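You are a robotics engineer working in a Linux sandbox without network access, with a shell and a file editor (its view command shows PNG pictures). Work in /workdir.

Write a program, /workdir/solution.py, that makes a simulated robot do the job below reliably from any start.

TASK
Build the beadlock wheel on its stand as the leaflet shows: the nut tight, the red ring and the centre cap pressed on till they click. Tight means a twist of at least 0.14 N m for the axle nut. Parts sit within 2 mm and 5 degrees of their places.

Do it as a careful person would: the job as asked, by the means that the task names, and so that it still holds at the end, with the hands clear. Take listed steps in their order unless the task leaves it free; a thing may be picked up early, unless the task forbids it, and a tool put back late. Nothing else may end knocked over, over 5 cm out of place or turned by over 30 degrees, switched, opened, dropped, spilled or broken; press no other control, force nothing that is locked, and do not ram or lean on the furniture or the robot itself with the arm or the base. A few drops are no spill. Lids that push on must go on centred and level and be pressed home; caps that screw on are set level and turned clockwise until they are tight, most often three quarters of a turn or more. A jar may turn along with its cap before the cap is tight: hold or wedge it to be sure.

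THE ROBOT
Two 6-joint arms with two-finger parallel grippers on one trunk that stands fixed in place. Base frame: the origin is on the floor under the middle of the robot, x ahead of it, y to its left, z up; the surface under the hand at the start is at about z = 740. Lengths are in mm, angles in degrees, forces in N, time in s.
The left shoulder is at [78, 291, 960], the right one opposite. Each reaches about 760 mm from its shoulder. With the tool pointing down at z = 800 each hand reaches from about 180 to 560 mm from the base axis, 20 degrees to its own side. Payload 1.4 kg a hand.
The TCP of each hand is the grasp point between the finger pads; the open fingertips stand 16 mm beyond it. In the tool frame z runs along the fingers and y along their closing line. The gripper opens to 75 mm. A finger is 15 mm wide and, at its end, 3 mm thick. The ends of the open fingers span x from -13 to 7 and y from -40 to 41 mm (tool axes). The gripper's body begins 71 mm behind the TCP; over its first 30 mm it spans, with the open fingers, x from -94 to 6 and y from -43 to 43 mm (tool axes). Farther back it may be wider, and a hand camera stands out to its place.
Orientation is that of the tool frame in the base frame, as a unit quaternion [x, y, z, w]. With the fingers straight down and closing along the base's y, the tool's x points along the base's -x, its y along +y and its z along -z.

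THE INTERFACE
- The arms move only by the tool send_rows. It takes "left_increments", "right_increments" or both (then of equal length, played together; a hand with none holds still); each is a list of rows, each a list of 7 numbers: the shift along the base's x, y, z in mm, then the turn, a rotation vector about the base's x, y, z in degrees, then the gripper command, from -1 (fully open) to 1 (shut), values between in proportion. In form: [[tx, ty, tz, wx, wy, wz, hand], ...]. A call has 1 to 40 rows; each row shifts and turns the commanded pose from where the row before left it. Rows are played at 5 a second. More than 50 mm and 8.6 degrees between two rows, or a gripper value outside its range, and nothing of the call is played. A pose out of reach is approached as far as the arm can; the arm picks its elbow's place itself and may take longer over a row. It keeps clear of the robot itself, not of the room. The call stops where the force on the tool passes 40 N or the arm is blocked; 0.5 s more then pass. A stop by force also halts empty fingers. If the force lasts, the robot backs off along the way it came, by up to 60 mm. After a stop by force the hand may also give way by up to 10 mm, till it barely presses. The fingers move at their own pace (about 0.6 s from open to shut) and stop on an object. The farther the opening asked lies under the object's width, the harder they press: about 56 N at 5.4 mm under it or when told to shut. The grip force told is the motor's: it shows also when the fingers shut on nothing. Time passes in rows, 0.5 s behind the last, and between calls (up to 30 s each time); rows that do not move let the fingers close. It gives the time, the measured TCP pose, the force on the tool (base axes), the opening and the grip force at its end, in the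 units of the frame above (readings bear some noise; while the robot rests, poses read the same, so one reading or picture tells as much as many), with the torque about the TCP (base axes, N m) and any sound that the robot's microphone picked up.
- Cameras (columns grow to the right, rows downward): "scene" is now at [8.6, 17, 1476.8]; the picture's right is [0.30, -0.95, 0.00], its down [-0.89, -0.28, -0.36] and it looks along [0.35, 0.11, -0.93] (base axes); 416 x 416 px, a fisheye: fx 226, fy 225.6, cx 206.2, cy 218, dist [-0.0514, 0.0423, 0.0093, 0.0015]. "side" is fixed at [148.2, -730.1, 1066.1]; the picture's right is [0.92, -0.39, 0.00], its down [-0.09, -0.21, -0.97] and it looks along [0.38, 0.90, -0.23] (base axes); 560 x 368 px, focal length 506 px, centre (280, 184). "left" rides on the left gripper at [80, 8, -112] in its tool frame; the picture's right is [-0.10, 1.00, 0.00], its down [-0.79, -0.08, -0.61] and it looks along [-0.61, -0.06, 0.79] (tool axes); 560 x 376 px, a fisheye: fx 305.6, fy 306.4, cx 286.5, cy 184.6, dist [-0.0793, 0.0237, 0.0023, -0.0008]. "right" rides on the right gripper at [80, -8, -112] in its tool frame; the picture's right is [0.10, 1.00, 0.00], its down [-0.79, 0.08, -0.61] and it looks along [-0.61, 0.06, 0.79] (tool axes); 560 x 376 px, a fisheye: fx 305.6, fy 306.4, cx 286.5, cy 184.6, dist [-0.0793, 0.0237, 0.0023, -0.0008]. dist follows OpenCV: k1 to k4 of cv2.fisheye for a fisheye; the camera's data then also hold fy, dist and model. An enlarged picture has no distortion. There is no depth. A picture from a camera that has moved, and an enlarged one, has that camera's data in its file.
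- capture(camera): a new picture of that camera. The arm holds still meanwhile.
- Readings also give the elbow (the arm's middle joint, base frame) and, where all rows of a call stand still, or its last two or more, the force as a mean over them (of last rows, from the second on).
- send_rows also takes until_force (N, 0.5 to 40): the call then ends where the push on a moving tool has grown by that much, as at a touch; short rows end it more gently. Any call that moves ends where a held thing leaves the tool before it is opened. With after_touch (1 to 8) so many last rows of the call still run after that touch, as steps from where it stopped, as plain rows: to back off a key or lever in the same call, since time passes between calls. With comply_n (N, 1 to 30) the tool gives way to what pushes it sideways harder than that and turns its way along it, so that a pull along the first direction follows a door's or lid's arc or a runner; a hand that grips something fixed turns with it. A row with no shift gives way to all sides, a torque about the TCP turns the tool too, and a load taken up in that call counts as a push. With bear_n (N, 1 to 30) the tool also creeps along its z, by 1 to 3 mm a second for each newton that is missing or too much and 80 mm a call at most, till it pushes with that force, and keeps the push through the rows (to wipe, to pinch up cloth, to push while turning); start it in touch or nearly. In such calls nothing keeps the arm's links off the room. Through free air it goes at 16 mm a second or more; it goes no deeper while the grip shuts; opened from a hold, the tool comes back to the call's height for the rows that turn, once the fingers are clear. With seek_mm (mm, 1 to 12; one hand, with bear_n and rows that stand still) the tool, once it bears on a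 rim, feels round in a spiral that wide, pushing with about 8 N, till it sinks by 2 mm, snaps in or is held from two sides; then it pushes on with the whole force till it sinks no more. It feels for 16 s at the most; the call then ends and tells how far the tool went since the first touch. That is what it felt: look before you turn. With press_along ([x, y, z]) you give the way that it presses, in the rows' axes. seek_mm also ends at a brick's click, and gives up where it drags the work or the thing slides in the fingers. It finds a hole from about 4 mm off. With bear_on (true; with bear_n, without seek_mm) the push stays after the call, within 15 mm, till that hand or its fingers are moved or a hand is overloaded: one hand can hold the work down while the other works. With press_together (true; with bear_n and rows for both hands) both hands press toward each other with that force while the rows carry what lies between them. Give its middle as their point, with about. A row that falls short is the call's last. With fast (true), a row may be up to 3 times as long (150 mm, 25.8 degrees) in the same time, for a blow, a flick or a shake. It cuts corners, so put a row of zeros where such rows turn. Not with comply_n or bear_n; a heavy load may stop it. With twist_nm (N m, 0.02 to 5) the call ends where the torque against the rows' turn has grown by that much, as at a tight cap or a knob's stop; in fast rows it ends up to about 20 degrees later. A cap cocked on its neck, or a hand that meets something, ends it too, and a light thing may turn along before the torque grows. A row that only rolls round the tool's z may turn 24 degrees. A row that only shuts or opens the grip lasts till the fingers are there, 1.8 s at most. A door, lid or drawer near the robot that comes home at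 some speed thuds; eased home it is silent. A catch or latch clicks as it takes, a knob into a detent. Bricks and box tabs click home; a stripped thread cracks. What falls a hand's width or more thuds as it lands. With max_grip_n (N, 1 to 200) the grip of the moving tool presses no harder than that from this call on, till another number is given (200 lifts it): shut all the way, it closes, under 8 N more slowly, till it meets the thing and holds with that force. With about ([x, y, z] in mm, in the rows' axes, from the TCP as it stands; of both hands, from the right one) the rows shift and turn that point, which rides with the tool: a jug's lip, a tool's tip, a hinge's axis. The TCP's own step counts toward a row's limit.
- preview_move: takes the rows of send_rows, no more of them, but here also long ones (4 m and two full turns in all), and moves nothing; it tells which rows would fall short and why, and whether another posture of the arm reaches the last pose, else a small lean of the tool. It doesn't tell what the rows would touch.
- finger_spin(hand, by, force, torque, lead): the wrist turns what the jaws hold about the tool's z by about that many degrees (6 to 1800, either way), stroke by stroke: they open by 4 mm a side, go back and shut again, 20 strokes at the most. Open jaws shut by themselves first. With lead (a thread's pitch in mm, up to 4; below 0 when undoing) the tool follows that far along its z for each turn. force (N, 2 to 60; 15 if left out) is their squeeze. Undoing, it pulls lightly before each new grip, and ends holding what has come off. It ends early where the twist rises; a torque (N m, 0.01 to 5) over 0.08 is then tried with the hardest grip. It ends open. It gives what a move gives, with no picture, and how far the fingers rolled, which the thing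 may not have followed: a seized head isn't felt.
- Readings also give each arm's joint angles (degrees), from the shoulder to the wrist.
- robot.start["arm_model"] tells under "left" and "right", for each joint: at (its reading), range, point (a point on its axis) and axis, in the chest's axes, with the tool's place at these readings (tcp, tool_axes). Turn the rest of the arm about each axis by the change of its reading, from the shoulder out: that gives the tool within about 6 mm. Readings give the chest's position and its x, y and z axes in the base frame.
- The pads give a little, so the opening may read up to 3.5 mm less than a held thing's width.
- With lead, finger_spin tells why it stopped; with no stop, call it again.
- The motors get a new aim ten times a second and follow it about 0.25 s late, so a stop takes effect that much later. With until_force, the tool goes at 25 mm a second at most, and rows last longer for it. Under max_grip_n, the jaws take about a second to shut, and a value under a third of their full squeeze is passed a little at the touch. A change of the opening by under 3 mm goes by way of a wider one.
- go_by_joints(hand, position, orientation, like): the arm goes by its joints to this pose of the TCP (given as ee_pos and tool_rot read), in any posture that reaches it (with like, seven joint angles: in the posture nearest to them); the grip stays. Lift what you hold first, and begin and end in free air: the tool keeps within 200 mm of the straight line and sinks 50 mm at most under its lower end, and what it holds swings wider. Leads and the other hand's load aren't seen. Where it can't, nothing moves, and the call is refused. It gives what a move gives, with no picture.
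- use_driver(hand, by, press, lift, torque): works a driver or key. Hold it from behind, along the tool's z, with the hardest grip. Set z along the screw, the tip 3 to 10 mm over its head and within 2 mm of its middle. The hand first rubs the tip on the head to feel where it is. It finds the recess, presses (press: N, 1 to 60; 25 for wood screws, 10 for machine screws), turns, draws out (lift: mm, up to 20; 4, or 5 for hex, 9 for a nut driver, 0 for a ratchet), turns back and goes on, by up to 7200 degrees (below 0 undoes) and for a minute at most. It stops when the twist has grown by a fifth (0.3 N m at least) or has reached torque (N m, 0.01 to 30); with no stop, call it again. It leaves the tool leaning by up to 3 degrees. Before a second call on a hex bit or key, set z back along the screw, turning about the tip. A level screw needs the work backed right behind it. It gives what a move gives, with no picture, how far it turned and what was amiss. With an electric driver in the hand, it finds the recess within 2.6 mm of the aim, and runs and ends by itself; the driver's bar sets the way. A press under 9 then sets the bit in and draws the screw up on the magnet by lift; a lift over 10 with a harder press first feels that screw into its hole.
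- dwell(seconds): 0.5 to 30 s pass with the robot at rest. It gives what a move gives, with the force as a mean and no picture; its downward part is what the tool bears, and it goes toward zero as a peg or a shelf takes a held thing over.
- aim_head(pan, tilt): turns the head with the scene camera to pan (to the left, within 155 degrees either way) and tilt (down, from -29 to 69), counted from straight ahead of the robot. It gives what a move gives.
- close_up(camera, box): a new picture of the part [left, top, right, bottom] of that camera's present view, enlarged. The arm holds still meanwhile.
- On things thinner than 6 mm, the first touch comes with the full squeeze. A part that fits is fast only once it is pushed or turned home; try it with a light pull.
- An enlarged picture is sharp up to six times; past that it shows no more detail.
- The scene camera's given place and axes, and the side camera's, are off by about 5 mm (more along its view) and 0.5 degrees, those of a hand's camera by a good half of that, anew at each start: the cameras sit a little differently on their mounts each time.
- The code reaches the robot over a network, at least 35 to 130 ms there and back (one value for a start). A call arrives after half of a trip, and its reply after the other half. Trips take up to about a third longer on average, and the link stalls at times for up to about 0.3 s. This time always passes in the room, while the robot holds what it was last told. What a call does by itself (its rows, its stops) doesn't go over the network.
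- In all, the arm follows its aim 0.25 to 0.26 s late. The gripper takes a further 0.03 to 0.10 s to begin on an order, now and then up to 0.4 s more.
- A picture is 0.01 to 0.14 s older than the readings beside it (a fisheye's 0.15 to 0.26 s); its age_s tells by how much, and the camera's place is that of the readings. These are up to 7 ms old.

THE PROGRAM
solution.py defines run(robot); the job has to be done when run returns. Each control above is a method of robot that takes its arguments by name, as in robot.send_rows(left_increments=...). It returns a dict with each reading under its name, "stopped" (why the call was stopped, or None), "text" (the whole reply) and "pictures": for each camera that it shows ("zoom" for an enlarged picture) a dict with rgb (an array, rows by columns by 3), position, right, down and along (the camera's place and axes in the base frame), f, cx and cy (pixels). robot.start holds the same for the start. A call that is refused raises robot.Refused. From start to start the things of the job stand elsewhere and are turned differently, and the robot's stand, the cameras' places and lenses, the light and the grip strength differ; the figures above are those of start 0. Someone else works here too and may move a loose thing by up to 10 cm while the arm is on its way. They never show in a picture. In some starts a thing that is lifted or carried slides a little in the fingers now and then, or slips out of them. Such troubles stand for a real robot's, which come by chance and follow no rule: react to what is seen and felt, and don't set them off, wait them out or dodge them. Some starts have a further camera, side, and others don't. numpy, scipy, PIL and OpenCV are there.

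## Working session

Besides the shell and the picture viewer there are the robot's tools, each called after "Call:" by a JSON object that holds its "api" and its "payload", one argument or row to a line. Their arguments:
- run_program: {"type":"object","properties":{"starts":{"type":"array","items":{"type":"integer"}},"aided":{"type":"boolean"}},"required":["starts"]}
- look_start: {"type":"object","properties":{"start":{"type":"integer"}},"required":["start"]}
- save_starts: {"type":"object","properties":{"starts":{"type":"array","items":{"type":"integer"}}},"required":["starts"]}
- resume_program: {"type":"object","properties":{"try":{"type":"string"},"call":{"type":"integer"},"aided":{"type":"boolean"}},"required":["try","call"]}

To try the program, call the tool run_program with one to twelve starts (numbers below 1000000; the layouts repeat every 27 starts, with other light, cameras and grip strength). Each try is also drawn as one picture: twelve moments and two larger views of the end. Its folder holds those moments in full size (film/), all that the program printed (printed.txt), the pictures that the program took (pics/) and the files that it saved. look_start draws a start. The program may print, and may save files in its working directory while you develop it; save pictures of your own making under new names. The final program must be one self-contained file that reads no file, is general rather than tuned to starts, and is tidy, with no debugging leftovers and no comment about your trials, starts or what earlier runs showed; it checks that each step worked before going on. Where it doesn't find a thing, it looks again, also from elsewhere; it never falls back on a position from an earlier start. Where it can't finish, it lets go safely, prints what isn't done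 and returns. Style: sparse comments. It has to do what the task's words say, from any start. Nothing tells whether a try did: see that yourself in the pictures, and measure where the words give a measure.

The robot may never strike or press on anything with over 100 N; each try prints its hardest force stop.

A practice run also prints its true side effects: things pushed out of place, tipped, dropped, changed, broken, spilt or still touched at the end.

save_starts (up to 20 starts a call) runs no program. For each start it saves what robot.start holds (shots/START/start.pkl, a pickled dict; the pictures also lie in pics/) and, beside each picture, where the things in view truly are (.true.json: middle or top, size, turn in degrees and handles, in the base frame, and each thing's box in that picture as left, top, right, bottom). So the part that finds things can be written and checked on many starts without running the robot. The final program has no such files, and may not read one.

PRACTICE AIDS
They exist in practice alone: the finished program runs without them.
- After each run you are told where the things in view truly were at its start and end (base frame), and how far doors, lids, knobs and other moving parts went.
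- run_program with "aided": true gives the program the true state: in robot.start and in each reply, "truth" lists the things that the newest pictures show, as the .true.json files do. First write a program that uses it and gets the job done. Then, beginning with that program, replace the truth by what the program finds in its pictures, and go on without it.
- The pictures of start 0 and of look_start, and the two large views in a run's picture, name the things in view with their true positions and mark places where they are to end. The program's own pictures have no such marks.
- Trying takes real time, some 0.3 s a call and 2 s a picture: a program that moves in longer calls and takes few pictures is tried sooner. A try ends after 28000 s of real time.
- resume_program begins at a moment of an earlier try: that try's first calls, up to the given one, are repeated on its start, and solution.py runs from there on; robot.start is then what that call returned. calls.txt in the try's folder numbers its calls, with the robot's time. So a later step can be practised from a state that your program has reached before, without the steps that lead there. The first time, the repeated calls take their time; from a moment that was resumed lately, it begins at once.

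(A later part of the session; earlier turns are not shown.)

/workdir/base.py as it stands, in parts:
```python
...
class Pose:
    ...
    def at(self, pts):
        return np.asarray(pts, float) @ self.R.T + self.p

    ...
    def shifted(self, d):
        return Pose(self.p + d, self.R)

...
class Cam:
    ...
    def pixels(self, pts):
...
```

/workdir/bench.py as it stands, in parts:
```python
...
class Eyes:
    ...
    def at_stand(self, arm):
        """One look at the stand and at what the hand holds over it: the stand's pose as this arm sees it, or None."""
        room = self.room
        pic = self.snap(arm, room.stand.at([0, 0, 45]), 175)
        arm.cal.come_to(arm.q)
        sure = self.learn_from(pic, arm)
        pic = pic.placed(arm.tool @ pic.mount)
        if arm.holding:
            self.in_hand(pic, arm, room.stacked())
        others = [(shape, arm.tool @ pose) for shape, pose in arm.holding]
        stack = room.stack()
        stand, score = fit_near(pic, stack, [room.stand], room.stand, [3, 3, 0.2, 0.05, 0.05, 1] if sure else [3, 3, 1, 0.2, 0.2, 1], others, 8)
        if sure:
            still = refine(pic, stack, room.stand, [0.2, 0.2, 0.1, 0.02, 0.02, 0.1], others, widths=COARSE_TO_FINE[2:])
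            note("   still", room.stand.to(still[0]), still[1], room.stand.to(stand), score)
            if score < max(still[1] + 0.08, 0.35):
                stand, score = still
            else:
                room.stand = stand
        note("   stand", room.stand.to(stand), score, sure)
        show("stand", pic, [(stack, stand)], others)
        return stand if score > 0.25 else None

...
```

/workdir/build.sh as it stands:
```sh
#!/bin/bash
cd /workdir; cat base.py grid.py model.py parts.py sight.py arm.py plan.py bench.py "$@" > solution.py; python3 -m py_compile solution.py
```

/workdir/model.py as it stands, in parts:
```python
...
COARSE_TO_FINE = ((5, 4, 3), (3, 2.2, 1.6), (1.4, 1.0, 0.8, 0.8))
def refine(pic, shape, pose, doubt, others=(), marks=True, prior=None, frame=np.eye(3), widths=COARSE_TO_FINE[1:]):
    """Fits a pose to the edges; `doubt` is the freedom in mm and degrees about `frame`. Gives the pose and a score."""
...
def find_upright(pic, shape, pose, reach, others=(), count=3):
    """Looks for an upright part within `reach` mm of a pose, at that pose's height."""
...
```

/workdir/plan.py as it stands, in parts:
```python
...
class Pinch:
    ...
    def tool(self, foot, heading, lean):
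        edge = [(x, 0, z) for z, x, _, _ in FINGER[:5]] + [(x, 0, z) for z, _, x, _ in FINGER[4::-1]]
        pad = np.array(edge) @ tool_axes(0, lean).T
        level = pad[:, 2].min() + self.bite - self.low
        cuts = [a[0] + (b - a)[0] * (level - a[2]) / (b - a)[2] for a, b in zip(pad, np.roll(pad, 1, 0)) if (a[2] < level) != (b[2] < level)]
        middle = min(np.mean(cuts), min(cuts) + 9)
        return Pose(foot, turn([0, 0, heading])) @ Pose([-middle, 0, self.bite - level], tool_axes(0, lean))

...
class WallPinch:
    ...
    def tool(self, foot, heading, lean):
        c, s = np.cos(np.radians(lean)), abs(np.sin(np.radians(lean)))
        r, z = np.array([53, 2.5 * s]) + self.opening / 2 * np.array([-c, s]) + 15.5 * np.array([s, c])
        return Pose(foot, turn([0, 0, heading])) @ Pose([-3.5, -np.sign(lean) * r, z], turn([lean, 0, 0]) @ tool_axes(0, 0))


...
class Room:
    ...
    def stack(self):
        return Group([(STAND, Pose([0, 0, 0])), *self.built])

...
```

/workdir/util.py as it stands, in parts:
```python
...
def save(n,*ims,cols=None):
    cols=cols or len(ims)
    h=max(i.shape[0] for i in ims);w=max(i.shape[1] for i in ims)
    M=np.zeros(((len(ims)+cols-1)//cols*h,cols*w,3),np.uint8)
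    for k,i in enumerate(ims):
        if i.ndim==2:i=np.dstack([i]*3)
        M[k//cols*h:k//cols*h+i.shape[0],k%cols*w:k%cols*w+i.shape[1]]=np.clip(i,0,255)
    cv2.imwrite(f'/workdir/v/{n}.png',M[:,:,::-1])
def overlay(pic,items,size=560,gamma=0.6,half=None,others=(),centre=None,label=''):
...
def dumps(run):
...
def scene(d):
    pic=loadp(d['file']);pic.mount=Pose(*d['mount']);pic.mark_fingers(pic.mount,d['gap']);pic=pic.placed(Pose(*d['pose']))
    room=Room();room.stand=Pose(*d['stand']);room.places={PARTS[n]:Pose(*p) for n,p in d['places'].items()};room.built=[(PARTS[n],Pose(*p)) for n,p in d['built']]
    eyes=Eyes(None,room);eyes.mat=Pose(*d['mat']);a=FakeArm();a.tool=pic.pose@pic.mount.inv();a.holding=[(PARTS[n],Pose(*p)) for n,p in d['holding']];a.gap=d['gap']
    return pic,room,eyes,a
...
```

```bash
cd /workdir && cat util.py; python3 - <<'E'
import glob,re,collections,numpy as np
S=collections.defaultdict(list)
for f in sorted(glob.glob('runs/04[4-6]_start*/log.txt')):
    step=None;m=collections.defaultdict(list)
    for l in open(f):
        if l.startswith('====='): step=l[6:].split(' 0.0')[0][:14]
        if l.startswith('   stand'):
            m[step].append(float(l.split(']')[1].split()[0]))
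    for k,v in m.items(): S[k].append((min(v),f.split('/')[1]))
for k,v in S.items(): print(k,sorted(v)[:6],np.median([a for a,_ in v]))
E
```

```text
import json,glob,pickle,sys,time,os
for _f in ('base.py','grid.py','model.py','parts.py','sight.py','arm.py','plan.py','bench.py'): exec(open('/workdir/'+_f).read())
np.set_printoptions(suppress=True,precision=2,linewidth=170)
def note(*a): print(*[round(float(x),2) if isinstance(x,(float,np.floating)) else x for x in a])
def show(*a,**k): pass
def loadp(path):
    path=path.replace('.png','')
    d=json.load(open(path+'.json'));d['rgb']=cv2.imread(path+'.png')[:,:,::-1].copy()
    return Picture(d)
def save(n,*ims,cols=None):
    cols=cols or len(ims)
    h=max(i.shape[0] for i in ims);w=max(i.shape[1] for i in ims)
    M=np.zeros(((len(ims)+cols-1)//cols*h,cols*w,3),np.uint8)
    for k,i in enumerate(ims):
        if i.ndim==2:i=np.dstack([i]*3)
        M[k//cols*h:k//cols*h+i.shape[0],k%cols*w:k%cols*w+i.shape[1]]=np.clip(i,0,255)
    cv2.imwrite(f'/workdir/v/{n}.png',M[:,:,::-1])
def overlay(pic,items,size=560,gamma=0.6,half=None,others=(),centre=None,label=''):
    uv=np.vstack([pic.visible(s,p,others)[1] for s,p in items])
    c=(uv.max(0)+uv.min(0))/2 if centre is None else centre;h=half or (uv.max(0)-uv.min(0)).max()/2+12
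    k=size/(2*h);M=np.array([[k,0,size/2-k*c[0]],[0,k,size/2-k*c[1]]])
    im=cv2.warpAffine(pic.rgb,M,(size,size),flags=cv2.INTER_CUBIC)
    im=(255*(im/255.)**gamma).astype(np.uint8)
    for q in uv@M[:,:2].T+M[:,2]: cv2.circle(im,(int(q[0]*16),int(q[1]*16)),10,(0,255,0),-1,cv2.LINE_AA,4)
    cv2.putText(im,label,(3,12),0,.42,(255,0,255),1)
    return im
PARTS={v:k for k,v in NAMES.items()}
from lay2 import truth
TNAMES={'HUB':'hexagon hub','BACK':'back rim half','TYRE':'crawler tyre','BRASS':'brass weight ring','FRONT':'front rim half','NUT':'axle nut','RING':'beadlock ring','CAP':'centre cap','STAND':'wheel stand'}
def tpose(s,n):
    t=truth(s)[TNAMES[n]];return Pose([*t['centre'][:2],740],turn([0,0,t['yaw']+(90 if n=='STAND' else 0)]))
def dumps(run):
    out=[];f=open(f'/workdir/runs/{run}/dump.pkl','rb')
    try:
        while 1: out.append(pickle.load(f))
    except EOFError: pass
    Z=[(p,json.load(open(p))) for p in sorted(glob.glob(f'/workdir/runs/{run}/pics/*_zoom.json'),key=lambda p:int(os.path.basename(p).split('_')[0]))];k=0
    for d in out:
        while abs(Z[k][1]['f']-d['f'])>.01 or abs(Z[k][1]['cx']-d['c'][0])>.01: k+=1
        d['file']=Z[k][0][:-5];k+=1
    return out
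class FakeArm: pass
def scene(d):
    pic=loadp(d['file']);pic.mount=Pose(*d['mount']);pic.mark_fingers(pic.mount,d['gap']);pic=pic.placed(Pose(*d['pose']))
    room=Room();room.stand=Pose(*d['stand']);room.places={PARTS[n]:Pose(*p) for n,p in d['places'].items()};room.built=[(PARTS[n],Pose(*p)) for n,p in d['built']]
    eyes=Eyes(None,room);eyes.mat=Pose(*d['mat']);a=FakeArm();a.tool=pic.pose@pic.mount.inv();a.holding=[(PARTS[n],Pose(*p)) for n,p in d['holding']];a.gap=d['gap']
    return pic,room,eyes,a
Arm.force=property(lambda a:np.array(a.reply[a.side+'_contact_force']))
hub [(0.27, '044_start194'), (0.44, '044_start180'), (0.44, '046_start206'), (0.47, '045_start207'), (0.49, '044_start152'), (0.49, '044_start179')] 0.52
back rim half [(0.35, '046_start206'), (0.41, '044_start184'), (0.41, '044_start5004'), (0.42, '044_start152'), (0.42, '045_start211'), (0.43, '044_start5019')] 0.455
tyre [(0.33, '044_start5019'), (0.37, '046_start206'), (0.37, '046_start213'), (0.4, '044_start5005'), (0.4, '045_start210'), (0.41, '046_start214')] 0.46
brass ring [(0.21, '046_start143'), (0.24, '046_start206'), (0.29, '046_start179'), (0.31, '046_start217'), (0.32, '045_start209'), (0.37, '044_start179')] 0.43
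front rim half [(0.22, '044_start194'), (0.27, '046_start215'), (0.28, '044_start5004'), (0.32, '046_start206'), (0.35, '044_start5019'), (0.36, '045_start207')] 0.42
nut [(0.29, '044_start5007'), (0.29, '045_start207'), (0.31, '044_start179'), (0.31, '046_start206'), (0.35, '046_start179'), (0.35, '046_start204')] 0.4
red ring [(0.4, '046_start179'), (0.42, '045_start207'), (0.43, '044_start180'), (0.43, '044_start5019'), (0.43, '046_start204'), (0.43, '046_start206')] 0.495
cap [(0.45, '046_start179'), (0.46, '046_start206'), (0.47, '044_start5019'), (0.47, '045_start207'), (0.49, '045_start210'), (0.51, '044_start5004')] 0.54
```

```bash
cd /workdir && cat > t_stand.py <<'E'
from util import *
def standpics(run):
    for d in dumps(run):
        pic,room,eyes,a=scene(d)
        pt=room.stand.at([0,0,45]);uv=pic.pixels(pt);w=pic.rgb.shape[1]
        size=2*np.arctan(w/2/pic.f[0])*np.linalg.norm(pt-pic.p)
        if 160<size<195 and np.abs(uv-w/2).max()<0.3*w: yield d,pic,room,a
if __name__=='__main__':
  ims=[]
  for run,n in (('046_start206',3),('046_start179',3),('046_start217',3),('046_start215',4),('045_start207',5),('046_start206',5)):
    worst=(9,)
    for d,pic,room,a in standpics(run):
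        if len(room.built)!=n: continue
        others=[(s,a.tool@p) for s,p in a.holding]
        st,sc=refine(pic,room.stack(),room.stand,[.5,.5,.2,.02,.02,.1],others,widths=COARSE_TO_FINE[1:])
        if sc<worst[0]: worst=(sc,pic,room,st,others,d)
    sc,pic,room,st,others,d=worst
    ims.append(overlay(pic,[(room.stack(),st)],size=520,others=others,label='%s %.2f'%(run,sc)));print(d['file'],sc)
  save('a',*ims,cols=3)
E
time python3 t_stand.py
```

```text
Traceback (most recent call last):
  File "/workdir/t_stand.py", line 17, in <module>
    sc,pic,room,st,others,d=worst
    ^^^^^^^^^^^^^^^^^^^^^^^
ValueError: not enough values to unpack (expected 6, got 1)

real	0m3.174s
user	0m2.968s
sys	0m0.219s
```

View /workdir/v/a.png

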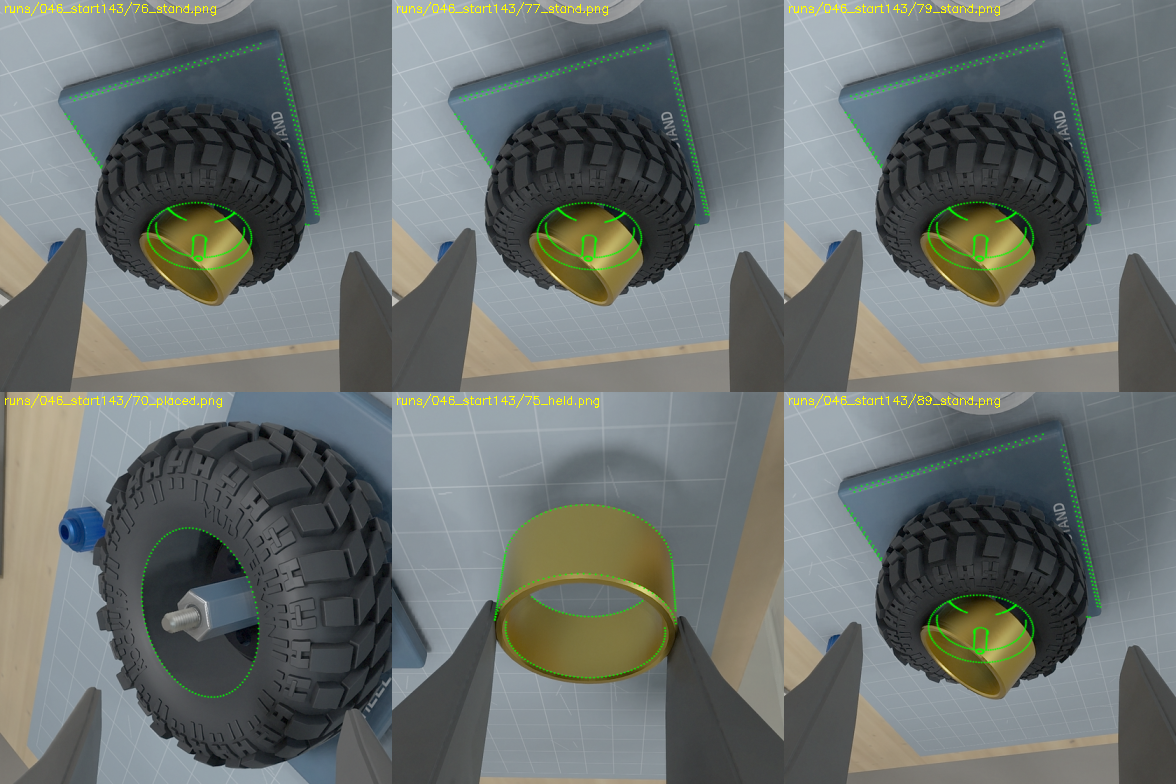

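```bash
cd /workdir && python3 - <<'E'
from util import *
for d in dumps('046_start179')[40:75]:
    pic,room,eyes,a=scene(d)
    pt=room.stand.at([0,0,45]);uv=pic.pixels(pt);w=pic.rgb.shape[1]
    print(os.path.basename(d['file']),len(room.built),len(a.holding),pic.rgb.shape,uv,round(2*np.arctan(w/2/pic.f[0])*np.linalg.norm(pt-pic.p)))
E
```

```text
107_zoom 0 1 (560, 560, 3) [275.42 239.26] 209
111_zoom 0 1 (560, 560, 3) [276.19 241.44] 209
115_zoom 0 1 (560, 560, 3) [277.03 243.41] 209
121_zoom 1 0 (560, 560, 3) [281.22 177.74] 207
122_zoom 0 0 (560, 560, 3) [275.64 237.06] 135
127_zoom 1 0 (560, 560, 3) [-231.75  133.74] 397
128_zoom 1 0 (560, 560, 3) [-1094.78   154.69] 174
132_zoom 1 0 (560, 560, 3) [-376.05  160.73] 369
133_zoom 1 0 (560, 560, 3) [-1835.49    97.64] 140
137_zoom 1 0 (560, 560, 3) [-502.53  191.1 ] 358
138_zoom 1 0 (560, 560, 3) [-1415.96   167.7 ] 195
141_zoom 1 1 (560, 560, 3) [-960.53   76.2 ] 209
145_zoom 1 1 (560, 560, 3) [279.9  274.41] 209
148_zoom 1 1 (560, 560, 3) [276.42 267.46] 208
150_zoom 1 1 (560, 560, 3) [276.77 263.78] 210
152_zoom 1 1 (560, 560, 3) [276.05 255.87] 210
156_zoom 1 1 (560, 560, 3) [277.29 276.68] 189
161_zoom 2 0 (560, 560, 3) [276.79 272.73] 208
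162_zoom 1 0 (560, 560, 3) [281.11 351.91] 118
167_zoom 2 0 (560, 560, 3) [ 200.55 -173.07] 297
168_zoom 2 0 (560, 560, 3) [  64.94 -358.69] 186
172_zoom 2 0 (560, 560, 3) [ 148.49 -159.68] 313
173_zoom 2 0 (560, 560, 3) [ -14.41 -503.13] 155
175_zoom 2 0 (560, 560, 3) [ 152.16 -152.07] 311
176_zoom 2 0 (560, 560, 3) [ -10.69 -492.31] 154
181_zoom 2 0 (560, 560, 3) [  23.82 -238.16] 251
182_zoom 2 0 (560, 560, 3) [-106.08 -584.89] 150
184_zoom 2 1 (560, 560, 3) [ 155.59 -466.28] 168
188_zoom 2 1 (560, 560, 3) [260.76 279.29] 209
191_zoom 2 1 (560, 560, 3) [325.24 299.21] 217
193_zoom 2 1 (560, 560, 3) [323.82 295.02] 217
195_zoom 2 1 (560, 560, 3) [327.9 301.9] 218
198_zoom 2 1 (560, 560, 3) [332.46 300.79] 222
204_zoom 3 0 (560, 560, 3) [271.27 280.89] 208
205_zoom 2 0 (560, 560, 3) [325.26 295.22] 130
```

```bash
cd /workdir && sed -i 's/160<size<195/180<size<230/' t_stand.py && time python3 t_stand.py
```

```text
/workdir/runs/046_start206/pics/248_zoom 0.23810636002641353
/workdir/runs/046_start179/pics/241_zoom 0.2962799420986361
/workdir/runs/046_start217/pics/180_zoom 0.23064286547536964
/workdir/runs/046_start215/pics/309_zoom 0.19530708939469726
/workdir/runs/045_start207/pics/249_zoom 0.2674967970354805
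/workdir/runs/046_start206/pics/418_zoom 0.34941720641417484
real	0m17.682s
user	0m16.459s
sys	0m0.604s
```

View /workdir/v/a.png

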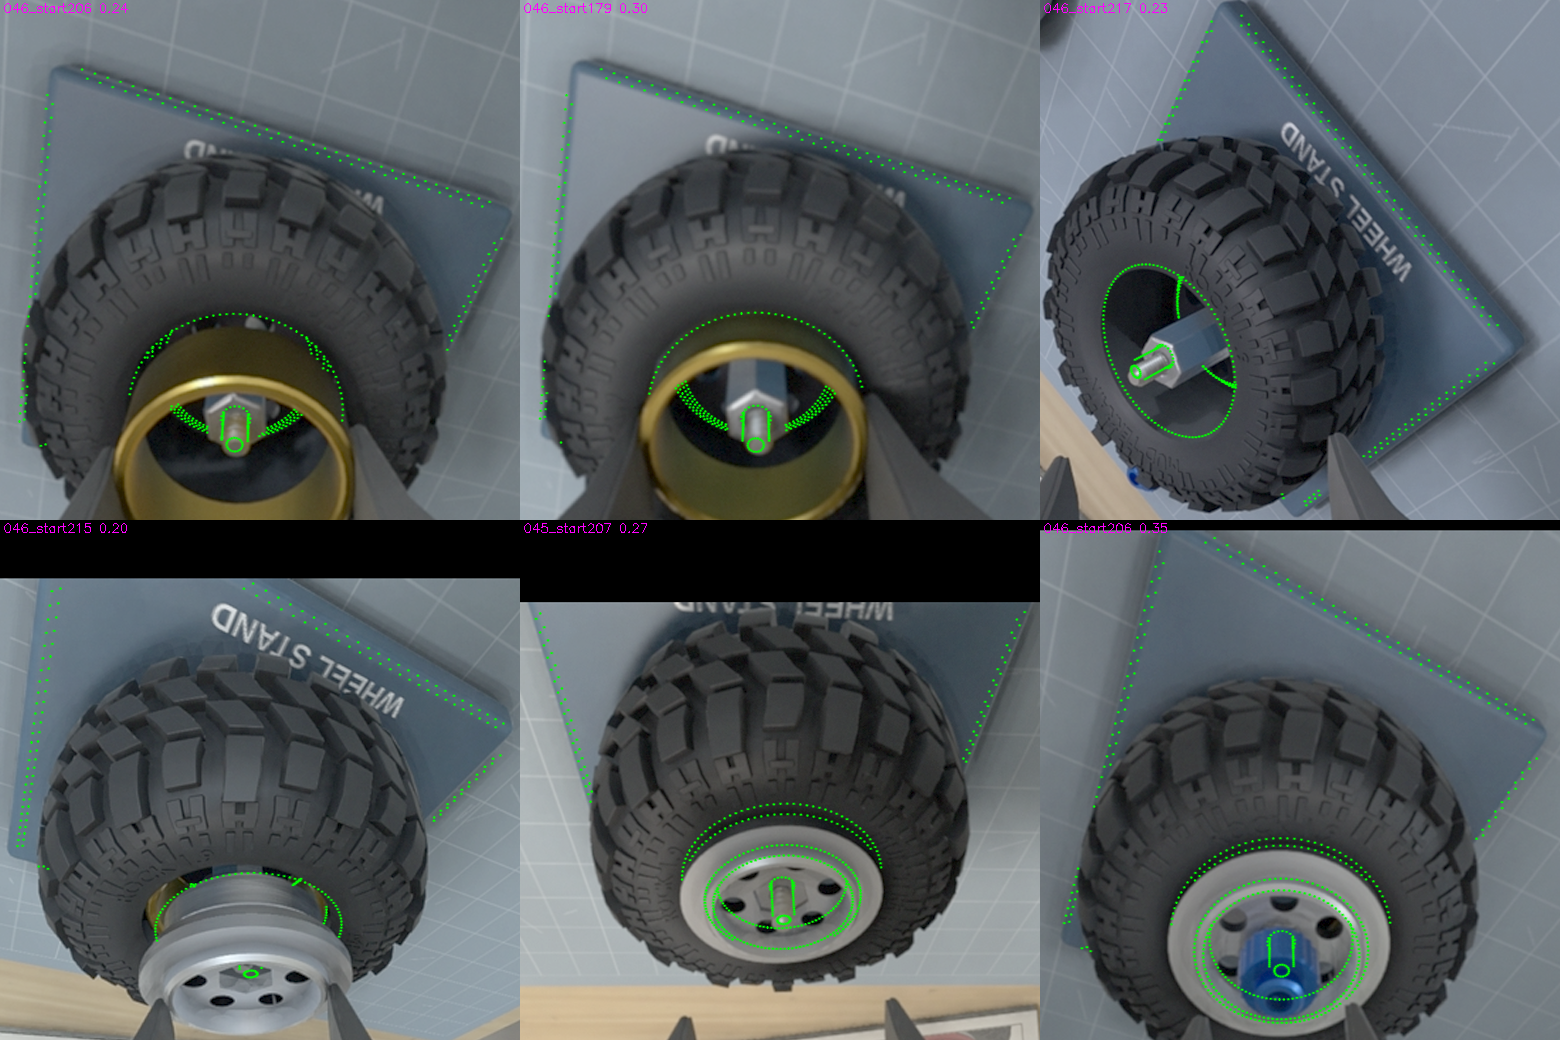

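```bash
cd /workdir && cat > t_stand2.py <<'E'
from t_stand import *
rng=np.random.default_rng(0);T=[];N=[]
for run in sorted(os.path.basename(p) for p in glob.glob('runs/046_start*'))[int(sys.argv[1])::2]:
    for d,pic,room,a in standpics(run):
        if len(room.built) not in (3,4,5) and rng.random()<.8: continue
        others=[(s,a.tool@p) for s,p in a.holding];stack=room.stack()
        st,sc=refine(pic,stack,room.stand,[1,1,.5,.02,.02,.1],others,widths=COARSE_TO_FINE[1:])
        if sc<0.33:
            r=find_upright(pic,stack,st,100,others);T.append((sc,r[1],np.linalg.norm(r[0].p-st.p)))
        if rng.random()<.25:
            ang=rng.random()*6.28;D=rng.uniform(12,100);w=st.shifted(D*np.array([np.cos(ang),np.sin(ang),0]))
            s2=refine(pic,stack,w,[0.2,0.2,0.1,0.02,0.02,0.1],others,widths=COARSE_TO_FINE[2:])[1]
            r=find_upright(pic,stack,w,100,others);N.append((D,s2,r[1],np.linalg.norm(r[0].p-st.p)))
print(np.array(sorted(T)));N=np.array(sorted(N,key=lambda n:-n[1]));print(len(N),np.percentile(N[:,1],[50,75,90]));print(N[:10])
E
(python3 t_stand2.py 0 > o0.txt &  python3 t_stand2.py 1 > o1.txt; wait; cat o0.txt o1.txt)
```

```text
[[0.24 0.38 2.55]
 [0.25 0.31 1.09]
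 [0.27 0.27 0.02]
 [0.27 0.31 2.31]
 [0.27 0.28 0.03]
 [0.27 0.27 0.03]
 [0.27 0.35 1.54]
 [0.27 0.28 0.04]
 [0.27 0.28 0.02]
 [0.27 0.28 0.03]
 [0.27 0.35 2.16]
 [0.28 0.28 0.02]
 [0.28 0.28 0.04]
 [0.28 0.28 0.02]
 [0.28 0.28 0.02]
 [0.28 0.29 0.05]
 [0.28 0.29 0.02]
 [0.28 0.28 0.04]
 [0.28 0.29 0.02]
 [0.28 0.29 0.03]
 [0.31 0.5  3.26]
 [0.32 0.45 2.59]
 [0.33 0.33 0.03]]
51 [0.06 0.09 0.11]
[[19.39  0.17  0.28  0.02]
 [14.11  0.14  0.46  0.03]
 [70.97  0.12  0.11 31.16]
 [29.17  0.11  0.45  2.59]
 [90.74  0.11  0.16 13.85]
 [13.41  0.11  0.52  0.02]
 [48.43  0.11  0.46  0.07]
 [95.16  0.11  0.51  0.02]
 [21.46  0.1   0.51  0.12]
 [18.19  0.1   0.26  7.99]]
[[0.22 0.33 2.66]
 [0.25 0.46 3.41]
 [0.3  0.44 2.97]
 [0.3  0.3  0.11]
 [0.3  0.28 0.95]
 [0.31 0.47 1.57]
 [0.31 0.5  1.63]
 [0.32 0.5  2.45]
 [0.33 0.34 0.2 ]]
56 [0.06 0.09 0.11]
[[17.23  0.15  0.67  0.  ]
 [29.17  0.14  0.55  1.48]
 [46.91  0.14  0.43  0.16]
 [17.87  0.13  0.5   0.06]
 [14.11  0.12  0.47  0.15]
 [18.92  0.11  0.52  0.02]
 [18.49  0.11  0.33  2.66]
 [17.53  0.1   0.46  0.02]
 [18.19  0.1   0.44  0.  ]
 [88.87  0.1   0.2  13.88]]
```

```bash
cd /workdir && cp job.py job_046.txt && cp bench.py bench_046.txt && sed -i 's/return stand if score > 0.25 else None/return stand if score > (0.17 if sure else 0.25) else None/' bench.py && ./build.sh dev.py job.py && timeout 550 python3 mock.py plain 17 2>&1 | tail -5; df -h . | tail -1
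```

```text
The wheel is built.
17 8 nut 60.28 2 rows 1776 calls 281 pics 81 {} 9s
/dev/vda        252G  8.1G   74G  10% /
```

Call:
{"api": "run_program", "payload": {
  "starts": [219,220,221,222,223,224,225,226,227,228,229,230]
}}

```text
start 219: the program ran to its end; ended at 626 s after 437 calls; force stops 0; side effects: none; picture: runs/047_start219/film.png
truly, at the start (base frame, mm): hexagon hub middle [313.0, -21.0, 758.0], turned 0.0 degrees; back rim half middle [535.0, -67.0, 748.0], turned -177.0 degrees; brass weight ring middle [462.0, -73.0, 753.0], turned -90.0 degrees; crawler tyre middle [511.0, 242.0, 762.0], turned -9.0 degrees; front rim half middle [359.0, 215.0, 753.0], turned -47.0 degrees; axle nut middle [322.0, -71.0, 748.0], turned -4.0 degrees; beadlock ring middle [358.0, -165.0, 743.0], turned -108.0 degrees; centre cap middle [356.0, 72.0, 745.0], turned 86.0 degrees; brown mailer left front ear middle [323.0, -473.0, 741.0], turned to -0.0 degrees (shut 90.0, open 0.0); brown mailer front wall middle [322.0, -580.0, 741.0], turned to 0.0 degrees (shut 90.0, open 0.0); brown mailer left outer wall middle [402.0, -463.0, 741.0], turned to -0.0 degrees (shut 90.0, open 0.0); brown mailer left wall top middle [402.0, -430.0, 741.0], turned to -0.0 degrees (shut 90.0, open 0.0); brown mailer left inner wall middle [402.0, -399.0, 741.0], turned to -0.0 degrees (shut 90.0, open 0.0); brown mailer middle [402.0, -580.0, 741.0], turned -90.0 degrees; brown mailer left back ear middle [481.0, -473.0, 741.0], turned to 0.0 degrees (shut 90.0, open 0.0); printed bumper middle [420.0, -285.0, 749.0], turned -6.0 degrees
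truly, at the end (base frame, mm): hexagon hub middle [465.0, 65.0, 784.0], turned 15.0 degrees; back rim half middle [465.0, 65.0, 765.0], turned -170.0 degrees; brass weight ring middle [465.0, 65.0, 782.0], turned -103.0 degrees; crawler tyre middle [465.0, 65.0, 781.0], turned -37.0 degrees; front rim half middle [465.0, 65.0, 796.0], turned -106.0 degrees; axle nut middle [465.0, 65.0, 810.0], turned -38.0 degrees; beadlock ring middle [465.0, 65.0, 808.0], turned -80.0 degrees; centre cap middle [465.0, 65.0, 819.0], turned 93.0 degrees; door lever middle [139.0, 472.0, 1021.0], turned to -0.0 degrees (shut 0.0, open 40.0); brown mailer left front ear middle [323.0, -473.0, 741.0], turned to -0.0 degrees (shut 90.0, open 0.0); printed bumper middle [420.0, -285.0, 749.0], turned -6.0 degrees; brown mailer left inner wall middle [402.0, -399.0, 741.0], turned to -0.0 degrees (shut 90.0, open 0.0); brown mailer left wall top middle [402.0, -430.0, 741.0], turned to -0.0 degrees (shut 90.0, open 0.0); brown mailer left outer wall middle [402.0, -463.0, 741.0], turned to -0.0 degrees (shut 90.0, open 0.0); brown mailer front wall middle [322.0, -580.0, 741.0], turned to 0.0 degrees (shut 90.0, open 0.0); door middle [-150.0, 472.0, 999.0], turned to 0.0 degrees (shut 0.0, open 100.0)
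truly, parts that move: brown mailer left front ear turns from 90 (shut) to 0 (open) degrees: -0 at the start, -0 to -0 on the way, -0 at the end; brown mailer front wall turns from 90 (shut) to 0 (open) degrees: 0 at the start, 0 to 0 on the way, 0 at the end; brown mailer left outer wall turns from 90 (shut) to 0 (open) degrees: -0 at the start, -0 to -0 on the way, -0 at the end; brown mailer left wall top turns from 90 (shut) to 0 (open) degrees: -0 at the start, -0 to -0 on the way, -0 at the end; brown mailer left inner wall turns from 90 (shut) to 0 (open) degrees: -0 at the start, -0 to -0 on the way, -0 at the end; brown mailer left back ear turns from 90 (shut) to 0 (open) degrees: 0 at the start, 0 to 0 on the way, 0 at the end; door lever turns from 0 (shut) to 40 (open) degrees: -0 at the start, -0 to -0 on the way, -0 at the end; door turns from 0 (shut) to 100 (open) degrees: 0 at the start, 0 to 0 on the way, 0 at the end
The wheel is built.

start 220: the program ran to its end; ended at 1269 s after 1102 calls; force stops 0; side effects: none; picture: runs/047_start220/film.png
truly, at the start (base frame, mm): hexagon hub middle [409.0, 69.0, 758.0], turned 83.0 degrees; back rim half middle [526.0, 205.0, 748.0], turned -118.0 degrees; brass weight ring middle [474.0, 121.0, 753.0], turned 23.0 degrees; crawler tyre middle [679.0, -3.0, 762.0], turned -142.0 degrees; front rim half middle [384.0, -154.0, 753.0], turned 124.0 degrees; axle nut middle [250.0, -172.0, 748.0], turned 52.0 degrees; beadlock ring middle [520.0, -164.0, 743.0], turned 139.0 degrees; centre cap middle [291.0, -13.0, 745.0], turned 57.0 degrees; door middle [334.0, 687.0, 999.0], turned to 0.0 degrees (shut 0.0, open 100.0); printed bumper middle [202.0, -251.0, 749.0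], turned -51.0 degrees; door lever middle [538.0, 483.0, 1021.0], turned to -0.0 degrees (shut 0.0, open 40.0); wheel stand middle [481.0, -35.0, 776.0], turned -135.0 degrees; wheel leaflet middle [650.0, -277.0, 873.0], turned -136.0 degrees; brown mailer left inner wall middle [108.0, -319.0, 741.0], turned to -0.0 degrees (shut 90.0, open 0.0); brown mailer left lid wing middle [163.0, -490.0, 741.0], turned to 0.0 degrees (shut 90.0, open 0.0)
truly, at the end (base frame, mm): hexagon hub middle [481.0, -35.0, 784.0], turned 82.0 degrees; back rim half middle [481.0, -35.0, 765.0], turned -158.0 degrees; brass weight ring middle [481.0, -35.0, 782.0], turned 7.0 degrees; crawler tyre middle [481.0, -35.0, 782.0], turned 155.0 degrees; front rim half middle [435.0, -223.0, 753.0], turned -56.0 degrees; axle nut middle [250.0, -172.0, 748.0], turned 52.0 degrees; beadlock ring middle [520.0, -164.0, 743.0], turned 139.0 degrees; centre cap middle [291.0, -13.0, 745.0], turned 57.0 degrees; printed bumper middle [202.0, -251.0, 749.0], turned -51.0 degrees; brown mailer left lid wing middle [163.0, -490.0, 741.0], turned to 0.0 degrees (shut 90.0, open 0.0); brown mailer back wall middle [37.0, -504.0, 741.0], turned to -0.0 degrees (shut 90.0, open 0.0); brown mailer middle [-20.0, -447.0, 741.0], turned -135.0 degrees; brown mailer lid middle [93.0, -560.0, 741.0], turned to -0.0 degrees (shut 90.0, open 0.0); door lever middle [538.0, 483.0, 1021.0], turned to -0.0 degrees (shut 0.0, open 40.0); brown mailer front wall middle [-77.0, -390.0, 741.0], turned to 0.0 degrees (shut 90.0, open 0.0); brown mailer tuck flap middle [146.0, -613.0, 741.0], turned to -0.0 degrees (shut 90.0, open 0.0)
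truly, parts that move: door turns from 0 (shut) to 100 (open) degrees: 0 at the start, 0 to 0 on the way, 0 at the end; door lever turns from 0 (shut) to 40 (open) degrees: -0 at the start, -0 to -0 on the way, -0 at the end; brown mailer left inner wall turns from 90 (shut) to 0 (open) degrees: -0 at the start, -0 to -0 on the way, -0 at the end; brown mailer left lid wing turns from 90 (shut) to 0 (open) degrees: 0 at the start, 0 to 0 on the way, 0 at the end; brown mailer back wall turns from 90 (shut) to 0 (open) degrees: -0 at the start, -0 to -0 on the way, -0 at the end; brown mailer lid turns from 90 (shut) to 0 (open) degrees: -0 at the start, -0 to -0 on the way, -0 at the end; brown mailer front wall turns from 90 (shut) to 0 (open) degrees: 0 at the start, 0 to 0 on the way, 0 at the end; brown mailer tuck flap turns from 90 (shut) to 0 (open) degrees: -0 at the start, -0 to -0 on the way, -0 at the end
Not done: front rim half, nut, red ring, cap (the front rim half is nowhere to be seen).

start 221: the program ran to its end; ended at 806 s after 580 calls; force stops 0; side effects: none; picture: runs/047_start221/film.png
truly, at the start (base frame, mm): hexagon hub middle [503.0, 232.0, 758.0], turned -3.0 degrees; back rim half middle [594.0, 261.0, 748.0], turned 93.0 degrees; brass weight ring middle [417.0, 64.0, 753.0], turned 85.0 degrees; crawler tyre middle [683.0, 131.0, 762.0], turned -61.0 degrees; front rim half middle [500.0, -88.0, 753.0], turned -143.0 degrees; axle nut middle [426.0, -51.0, 748.0], turned -120.0 degrees; beadlock ring middle [338.0, -73.0, 743.0], turned 176.0 degrees; centre cap middle [663.0, -3.0, 745.0], turned -168.0 degrees; printed bumper middle [272.0, -180.0, 749.0], turned -51.0 degrees; brown mailer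 left inner wall middle [179.0, -248.0, 741.0], turned to -0.0 degrees (shut 90.0, open 0.0); brown mailer left wall top middle [157.0, -270.0, 741.0], turned to -0.0 degrees (shut 90.0, open 0.0); brown mailer left outer wall middle [134.0, -293.0, 741.0], turned to -0.0 degrees (shut 90.0, open 0.0); wheel stand middle [552.0, 35.0, 776.0], turned -135.0 degrees; brown mailer left back ear middle [183.0, -356.0, 741.0], turned to 0.0 degrees (shut 90.0, open 0.0); brown mailer left lid wing middle [233.0, -420.0, 741.0], turned to 0.0 degrees (shut 90.0, open 0.0)
truly, at the end (base frame, mm): hexagon hub middle [552.0, 35.0, 784.0], turned -56.0 degrees; back rim half middle [552.0, 35.0, 765.0], turned 59.0 degrees; brass weight ring middle [551.0, 35.0, 782.0], turned 59.0 degrees; crawler tyre middle [551.0, 35.0, 781.0], turned -123.0 degrees; front rim half middle [551.0, 35.0, 796.0], turned -177.0 degrees; axle nut middle [552.0, 35.0, 810.0], turned -174.0 degrees; beadlock ring middle [551.0, 35.0, 808.0], turned -158.0 degrees; centre cap middle [552.0, 35.0, 819.0], turned 135.0 degrees; brown mailer left back ear middle [183.0, -356.0, 741.0], turned to 0.0 degrees (shut 90.0, open 0.0); brown mailer left wall top middle [157.0, -270.0, 741.0], turned to -0.0 degrees (shut 90.0, open 0.0); brown mailer left inner wall middle [179.0, -248.0, 741.0], turned to -0.0 degrees (shut 90.0, open 0.0); brown mailer left outer wall middle [134.0, -293.0, 741.0], turned to -0.0 degrees (shut 90.0, open 0.0); brown mailer left lid wing middle [233.0, -420.0, 741.0], turned to 0.0 degrees (shut 90.0, open 0.0); printed bumper middle [272.0, -180.0, 749.0], turned -51.0 degrees; brown mailer back wall middle [108.0, -433.0, 741.0], turned to -0.0 degrees (shut 90.0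, open 0.0); brown mailer lid middle [164.0, -489.0, 741.0], turned to -0.0 degrees (shut 90.0, open 0.0)
truly, parts that move: brown mailer left inner wall turns from 90 (shut) to 0 (open) degrees: -0 at the start, -0 to -0 on the way, -0 at the end; brown mailer left wall top turns from 90 (shut) to 0 (open) degrees: -0 at the start, -0 to -0 on the way, -0 at the end; brown mailer left outer wall turns from 90 (shut) to 0 (open) degrees: -0 at the start, -0 to -0 on the way, -0 at the end; brown mailer left back ear turns from 90 (shut) to 0 (open) degrees: 0 at the start, 0 to 0 on the way, 0 at the end; brown mailer left lid wing turns from 90 (shut) to 0 (open) degrees: 0 at the start, 0 to 0 on the way, 0 at the end; brown mailer back wall turns from 90 (shut) to 0 (open) degrees: -0 at the start, -0 to -0 on the way, -0 at the end; brown mailer lid turns from 90 (shut) to 0 (open) degrees: -0 at the start, -0 to -0 on the way, -0 at the end
The wheel is built.

start 222: the program ran to its end; ended at 647 s after 471 calls; force stops 0; side effects: none; picture: runs/047_start222/film.png
truly, at the start (base frame, mm): hexagon hub middle [507.0, -86.0, 758.0], turned 163.0 degrees; back rim half middle [511.0, 285.0, 748.0], turned 75.0 degrees; brass weight ring middle [478.0, 193.0, 753.0], turned 129.0 degrees; crawler tyre middle [667.0, 88.0, 762.0], turned 149.0 degrees; front rim half middle [408.0, -115.0, 753.0], turned 96.0 degrees; axle nut middle [375.0, -40.0, 748.0], turned 144.0 degrees; beadlock ring middle [307.0, 3.0, 743.0], turned 29.0 degrees; centre cap middle [558.0, -44.0, 745.0], turned 24.0 degrees; printed bumper middle [202.0, -180.0, 749.0], turned -51.0 degrees; brown mailer left inner wall middle [108.0, -248.0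, 741.0], turned to -0.0 degrees (shut 90.0, open 0.0); wheel stand middle [481.0, 35.0, 776.0], turned -135.0 degrees; brown mailer left lid wing middle [163.0, -420.0, 741.0], turned to 0.0 degrees (shut 90.0, open 0.0); wheel leaflet middle [655.0, -219.0, 873.0], turned -139.0 degrees
truly, at the end (base frame, mm): hexagon hub middle [481.0, 35.0, 784.0], turned -137.0 degrees; back rim half middle [481.0, 35.0, 765.0], turned 98.0 degrees; brass weight ring middle [481.0, 35.0, 782.0], turned -180.0 degrees; crawler tyre middle [481.0, 35.0, 781.0], turned 171.0 degrees; front rim half middle [481.0, 35.0, 796.0], turned 159.0 degrees; axle nut middle [481.0, 35.0, 810.0], turned 94.0 degrees; beadlock ring middle [481.0, 35.0, 808.0], turned 63.0 degrees; centre cap middle [481.0, 35.0, 819.0], turned 20.0 degrees; brown mailer left lid wing middle [163.0, -420.0, 741.0], turned to 0.0 degrees (shut 90.0, open 0.0); brown mailer left inner wall middle [108.0, -248.0, 741.0], turned to -0.0 degrees (shut 90.0, open 0.0); printed bumper middle [202.0, -180.0, 749.0], turned -51.0 degrees; brown mailer lid middle [93.0, -489.0, 741.0], turned to -0.0 degrees (shut 90.0, open 0.0); brown mailer back wall middle [37.0, -433.0, 741.0], turned to -0.0 degrees (shut 90.0, open 0.0); brown mailer tuck flap middle [146.0, -542.0, 741.0], turned to -0.0 degrees (shut 90.0, open 0.0); brown mailer middle [-20.0, -376.0, 741.0], turned -135.0 degrees; mailer leaflet middle [275.0, -671.0, 873.0], turned -135.0 degrees
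truly, parts that move: brown mailer left inner wall turns from 90 (shut) to 0 (open) degrees: -0 at the start, -0 to -0 on the way, -0 at the end; brown mailer left lid wing turns from 90 (shut) to 0 (open) degrees: 0 at the start, 0 to 0 on the way, 0 at the end; door lever turns from 0 (shut) to 40 (open) degrees: -0 at the start, -0 to -0 on the way, -0 at the end; brown mailer lid turns from 90 (shut) to 0 (open) degrees: -0 at the start, -0 to -0 on the way, -0 at the end; brown mailer tuck flap turns from 90 (shut) to 0 (open) degrees: -0 at the start, -0 to -0 on the way, -0 at the end; brown mailer front wall turns from 90 (shut) to 0 (open) degrees: 0 at the start, 0 to 0 on the way, 0 at the end; brown mailer left back ear turns from 90 (shut) to 0 (open) degrees: 0 at the start, 0 to 0 on the way, 0 at the end; brown mailer left wall top turns from 90 (shut) to 0 (open) degrees: -0 at the start, -0 to -0 on the way, -0 at the end
The wheel is built.

start 223: the program ran to its end; ended at 688 s after 449 calls; force stops 0; side effects: none; picture: runs/047_start223/film.png
truly, at the start (base frame, mm): hexagon hub middle [485.0, -81.0, 758.0], turned -61.0 degrees; back rim half middle [301.0, 45.0, 748.0], turned 126.0 degrees; brass weight ring middle [394.0, 136.0, 753.0], turned -19.0 degrees; crawler tyre middle [645.0, 83.0, 762.0], turned -133.0 degrees; front rim half middle [251.0, -89.0, 753.0], turned 172.0 degrees; axle nut middle [569.0, 198.0, 748.0], turned 88.0 degrees; beadlock ring middle [586.0, -56.0, 743.0], turned 58.0 degrees; centre cap middle [368.0, -158.0, 745.0], turned 112.0 degrees; printed bumper middle [202.0, -180.0, 749.0], turned -51.0 degrees; wheel stand middle [481.0, 35.0, 776.0], turned -135.0 degrees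; brown mailer left inner wall middle [108.0, -248.0, 741.0], turned to -0.0 degrees (shut 90.0, open 0.0); brown mailer left lid wing middle [163.0, -420.0, 741.0], turned to 0.0 degrees (shut 90.0, open 0.0)
truly, at the end (base frame, mm): hexagon hub middle [481.0, 35.0, 784.0], turned -96.0 degrees; back rim half middle [481.0, 35.0, 765.0], turned 80.0 degrees; brass weight ring middle [482.0, 35.0, 782.0], turned -108.0 degrees; crawler tyre middle [481.0, 35.0, 781.0], turned 100.0 degrees; front rim half middle [481.0, 35.0, 796.0], turned 141.0 degrees; axle nut middle [481.0, 35.0, 810.0], turned 3.0 degrees; beadlock ring middle [481.0, 35.0, 808.0], turned 166.0 degrees; centre cap middle [481.0, 35.0, 819.0], turned 137.0 degrees; brown mailer left lid wing middle [163.0, -420.0, 741.0], turned to 0.0 degrees (shut 90.0, open 0.0); printed bumper middle [202.0, -180.0, 749.0], turned -51.0 degrees; brown mailer left inner wall middle [108.0, -248.0, 741.0], turned to -0.0 degrees (shut 90.0, open 0.0); brown mailer lid middle [93.0, -489.0, 741.0], turned to -0.0 degrees (shut 90.0, open 0.0); brown mailer back wall middle [37.0, -433.0, 741.0], turned to -0.0 degrees (shut 90.0, open 0.0); brown mailer tuck flap middle [146.0, -542.0, 741.0], turned to -0.0 degrees (shut 90.0, open 0.0); brown mailer middle [-20.0, -376.0, 741.0], turned -135.0 degrees; mailer leaflet middle [275.0, -671.0, 873.0], turned -135.0 degrees
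truly, parts that move: brown mailer left inner wall turns from 90 (shut) to 0 (open) degrees: -0 at the start, -0 to -0 on the way, -0 at the end; brown mailer left lid wing turns from 90 (shut) to 0 (open) degrees: 0 at the start, 0 to 0 on the way, 0 at the end; door lever turns from 0 (shut) to 40 (open) degrees: -0 at the start, -0 to -0 on the way, -0 at the end; door turns from 0 (shut) to 100 (open) degrees: 0 at the start, 0 to 0 on the way, 0 at the end; brown mailer lid turns from 90 (shut) to 0 (open) degrees: -0 at the start, -0 to -0 on the way, -0 at the end; brown mailer tuck flap turns from 90 (shut) to 0 (open) degrees: -0 at the start, -0 to -0 on the way, -0 at the end; brown mailer front wall turns from 90 (shut) to 0 (open) degrees: 0 at the start, 0 to 0 on the way, 0 at the end; brown mailer left back ear turns from 90 (shut) to 0 (open) degrees: 0 at the start, 0 to 0 on the way, 0 at the end
The wheel is built.

start 224: the program ran to its end; ended at 787 s after 536 calls; force stops 0; side effects: none; picture: runs/047_start224/film.png
truly, at the start (base frame, mm): hexagon hub middle [314.0, -200.0, 758.0], turned 93.0 degrees; back rim half middle [566.0, 71.0, 748.0], turned 0.0 degrees; brass weight ring middle [431.0, -27.0, 753.0], turned 107.0 degrees; crawler tyre middle [717.0, -43.0, 762.0], turned -49.0 degrees; front rim half middle [450.0, -158.0, 753.0], turned 134.0 degrees; axle nut middle [677.0, -154.0, 748.0], turned 44.0 degrees; beadlock ring middle [460.0, -293.0, 743.0], turned 138.0 degrees; centre cap middle [340.0, -150.0, 745.0], turned 173.0 degrees; printed bumper middle [272.0, -322.0, 749.0], turned -51.0 degrees; brown mailer left inner wall middle [179.0, -389.0, 741.0], turned to -0.0 degrees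 (shut 90.0, open 0.0); brown mailer left wall top middle [157.0, -412.0, 741.0], turned to -0.0 degrees (shut 90.0, open 0.0); wheel stand middle [552.0, -106.0, 776.0], turned -135.0 degrees; brown mailer left outer wall middle [134.0, -435.0, 741.0], turned to -0.0 degrees (shut 90.0, open 0.0); brown mailer left back ear middle [183.0, -498.0, 741.0], turned to 0.0 degrees (shut 90.0, open 0.0); brown mailer left lid wing middle [233.0, -561.0, 741.0], turned to 0.0 degrees (shut 90.0, open 0.0); wheel leaflet middle [730.0, -375.0, 873.0], turned -127.0 degrees
truly, at the end (base frame, mm): hexagon hub middle [551.0, -106.0, 784.0], turned -46.0 degrees; back rim half middle [551.0, -106.0, 765.0], turned -111.0 degrees; brass weight ring middle [551.0, -106.0, 782.0], turned 19.0 degrees; crawler tyre middle [551.0, -106.0, 781.0], turned -107.0 degrees; front rim half middle [551.0, -106.0, 796.0], turned 73.0 degrees; axle nut middle [551.0, -106.0, 810.0], turned -110.0 degrees; beadlock ring middle [551.0, -106.0, 808.0], turned 159.0 degrees; centre cap middle [551.0, -106.0, 819.0], turned 166.0 degrees; printed bumper middle [272.0, -322.0, 749.0], turned -51.0 degrees; brown mailer left inner wall middle [179.0, -389.0, 741.0], turned to -0.0 degrees (shut 90.0, open 0.0); brown mailer left wall top middle [157.0, -412.0, 741.0], turned to -0.0 degrees (shut 90.0, open 0.0); brown mailer left outer wall middle [134.0, -435.0, 741.0], turned to -0.0 degrees (shut 90.0, open 0.0); brown mailer left back ear middle [183.0, -498.0, 741.0], turned to 0.0 degrees (shut 90.0, open 0.0); brown mailer left lid wing middle [233.0, -561.0, 741.0], turned to 0.0 degrees (shut 90.0, open 0.0); door middle [404.0, 617.0, 999.0], turned to 0.0 degrees (shut 0.0, open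 100.0); brown mailer middle [51.0, -518.0, 741.0], turned -135.0 degrees
truly, parts that move: brown mailer left inner wall turns from 90 (shut) to 0 (open) degrees: -0 at the start, -0 to -0 on the way, -0 at the end; brown mailer left wall top turns from 90 (shut) to 0 (open) degrees: -0 at the start, -0 to -0 on the way, -0 at the end; brown mailer left outer wall turns from 90 (shut) to 0 (open) degrees: -0 at the start, -0 to -0 on the way, -0 at the end; brown mailer left back ear turns from 90 (shut) to 0 (open) degrees: 0 at the start, 0 to 0 on the way, 0 at the end; brown mailer left lid wing turns from 90 (shut) to 0 (open) degrees: 0 at the start, 0 to 0 on the way, 0 at the end; door turns from 0 (shut) to 100 (open) degrees: 0 at the start, 0 to 0 on the way, 0 at the end; door lever turns from 0 (shut) to 40 (open) degrees: -0 at the start, -0 to -0 on the way, -0 at the end
The wheel is built.

start 225: the program ran to its end; ended at 763 s after 532 calls; force stops 0; side effects: none; picture: runs/047_start225/film.png
truly, at the start (base frame, mm): hexagon hub middle [606.0, 6.0, 758.0], turned 71.0 degrees; back rim half middle [499.0, -127.0, 748.0], turned -134.0 degrees; brass weight ring middle [452.0, 197.0, 753.0], turned -115.0 degrees; crawler tyre middle [659.0, 103.0, 762.0], turned -124.0 degrees; front rim half middle [417.0, -174.0, 753.0], turned -95.0 degrees; axle nut middle [561.0, -53.0, 748.0], turned 150.0 degrees; beadlock ring middle [350.0, -50.0, 743.0], turned -52.0 degrees; centre cap middle [423.0, 142.0, 745.0], turned -32.0 degrees; printed bumper middle [202.0, -180.0, 749.0], turned -51.0 degrees; wheel stand middle [481.0, 35.0, 776.0], turned -135.0 degrees; brown mailer left inner wall middle [108.0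, -248.0, 741.0], turned to -0.0 degrees (shut 90.0, open 0.0); wheel leaflet middle [603.0, -257.0, 873.0], turned -138.0 degrees; brown mailer left lid wing middle [163.0, -420.0, 741.0], turned to 0.0 degrees (shut 90.0, open 0.0)
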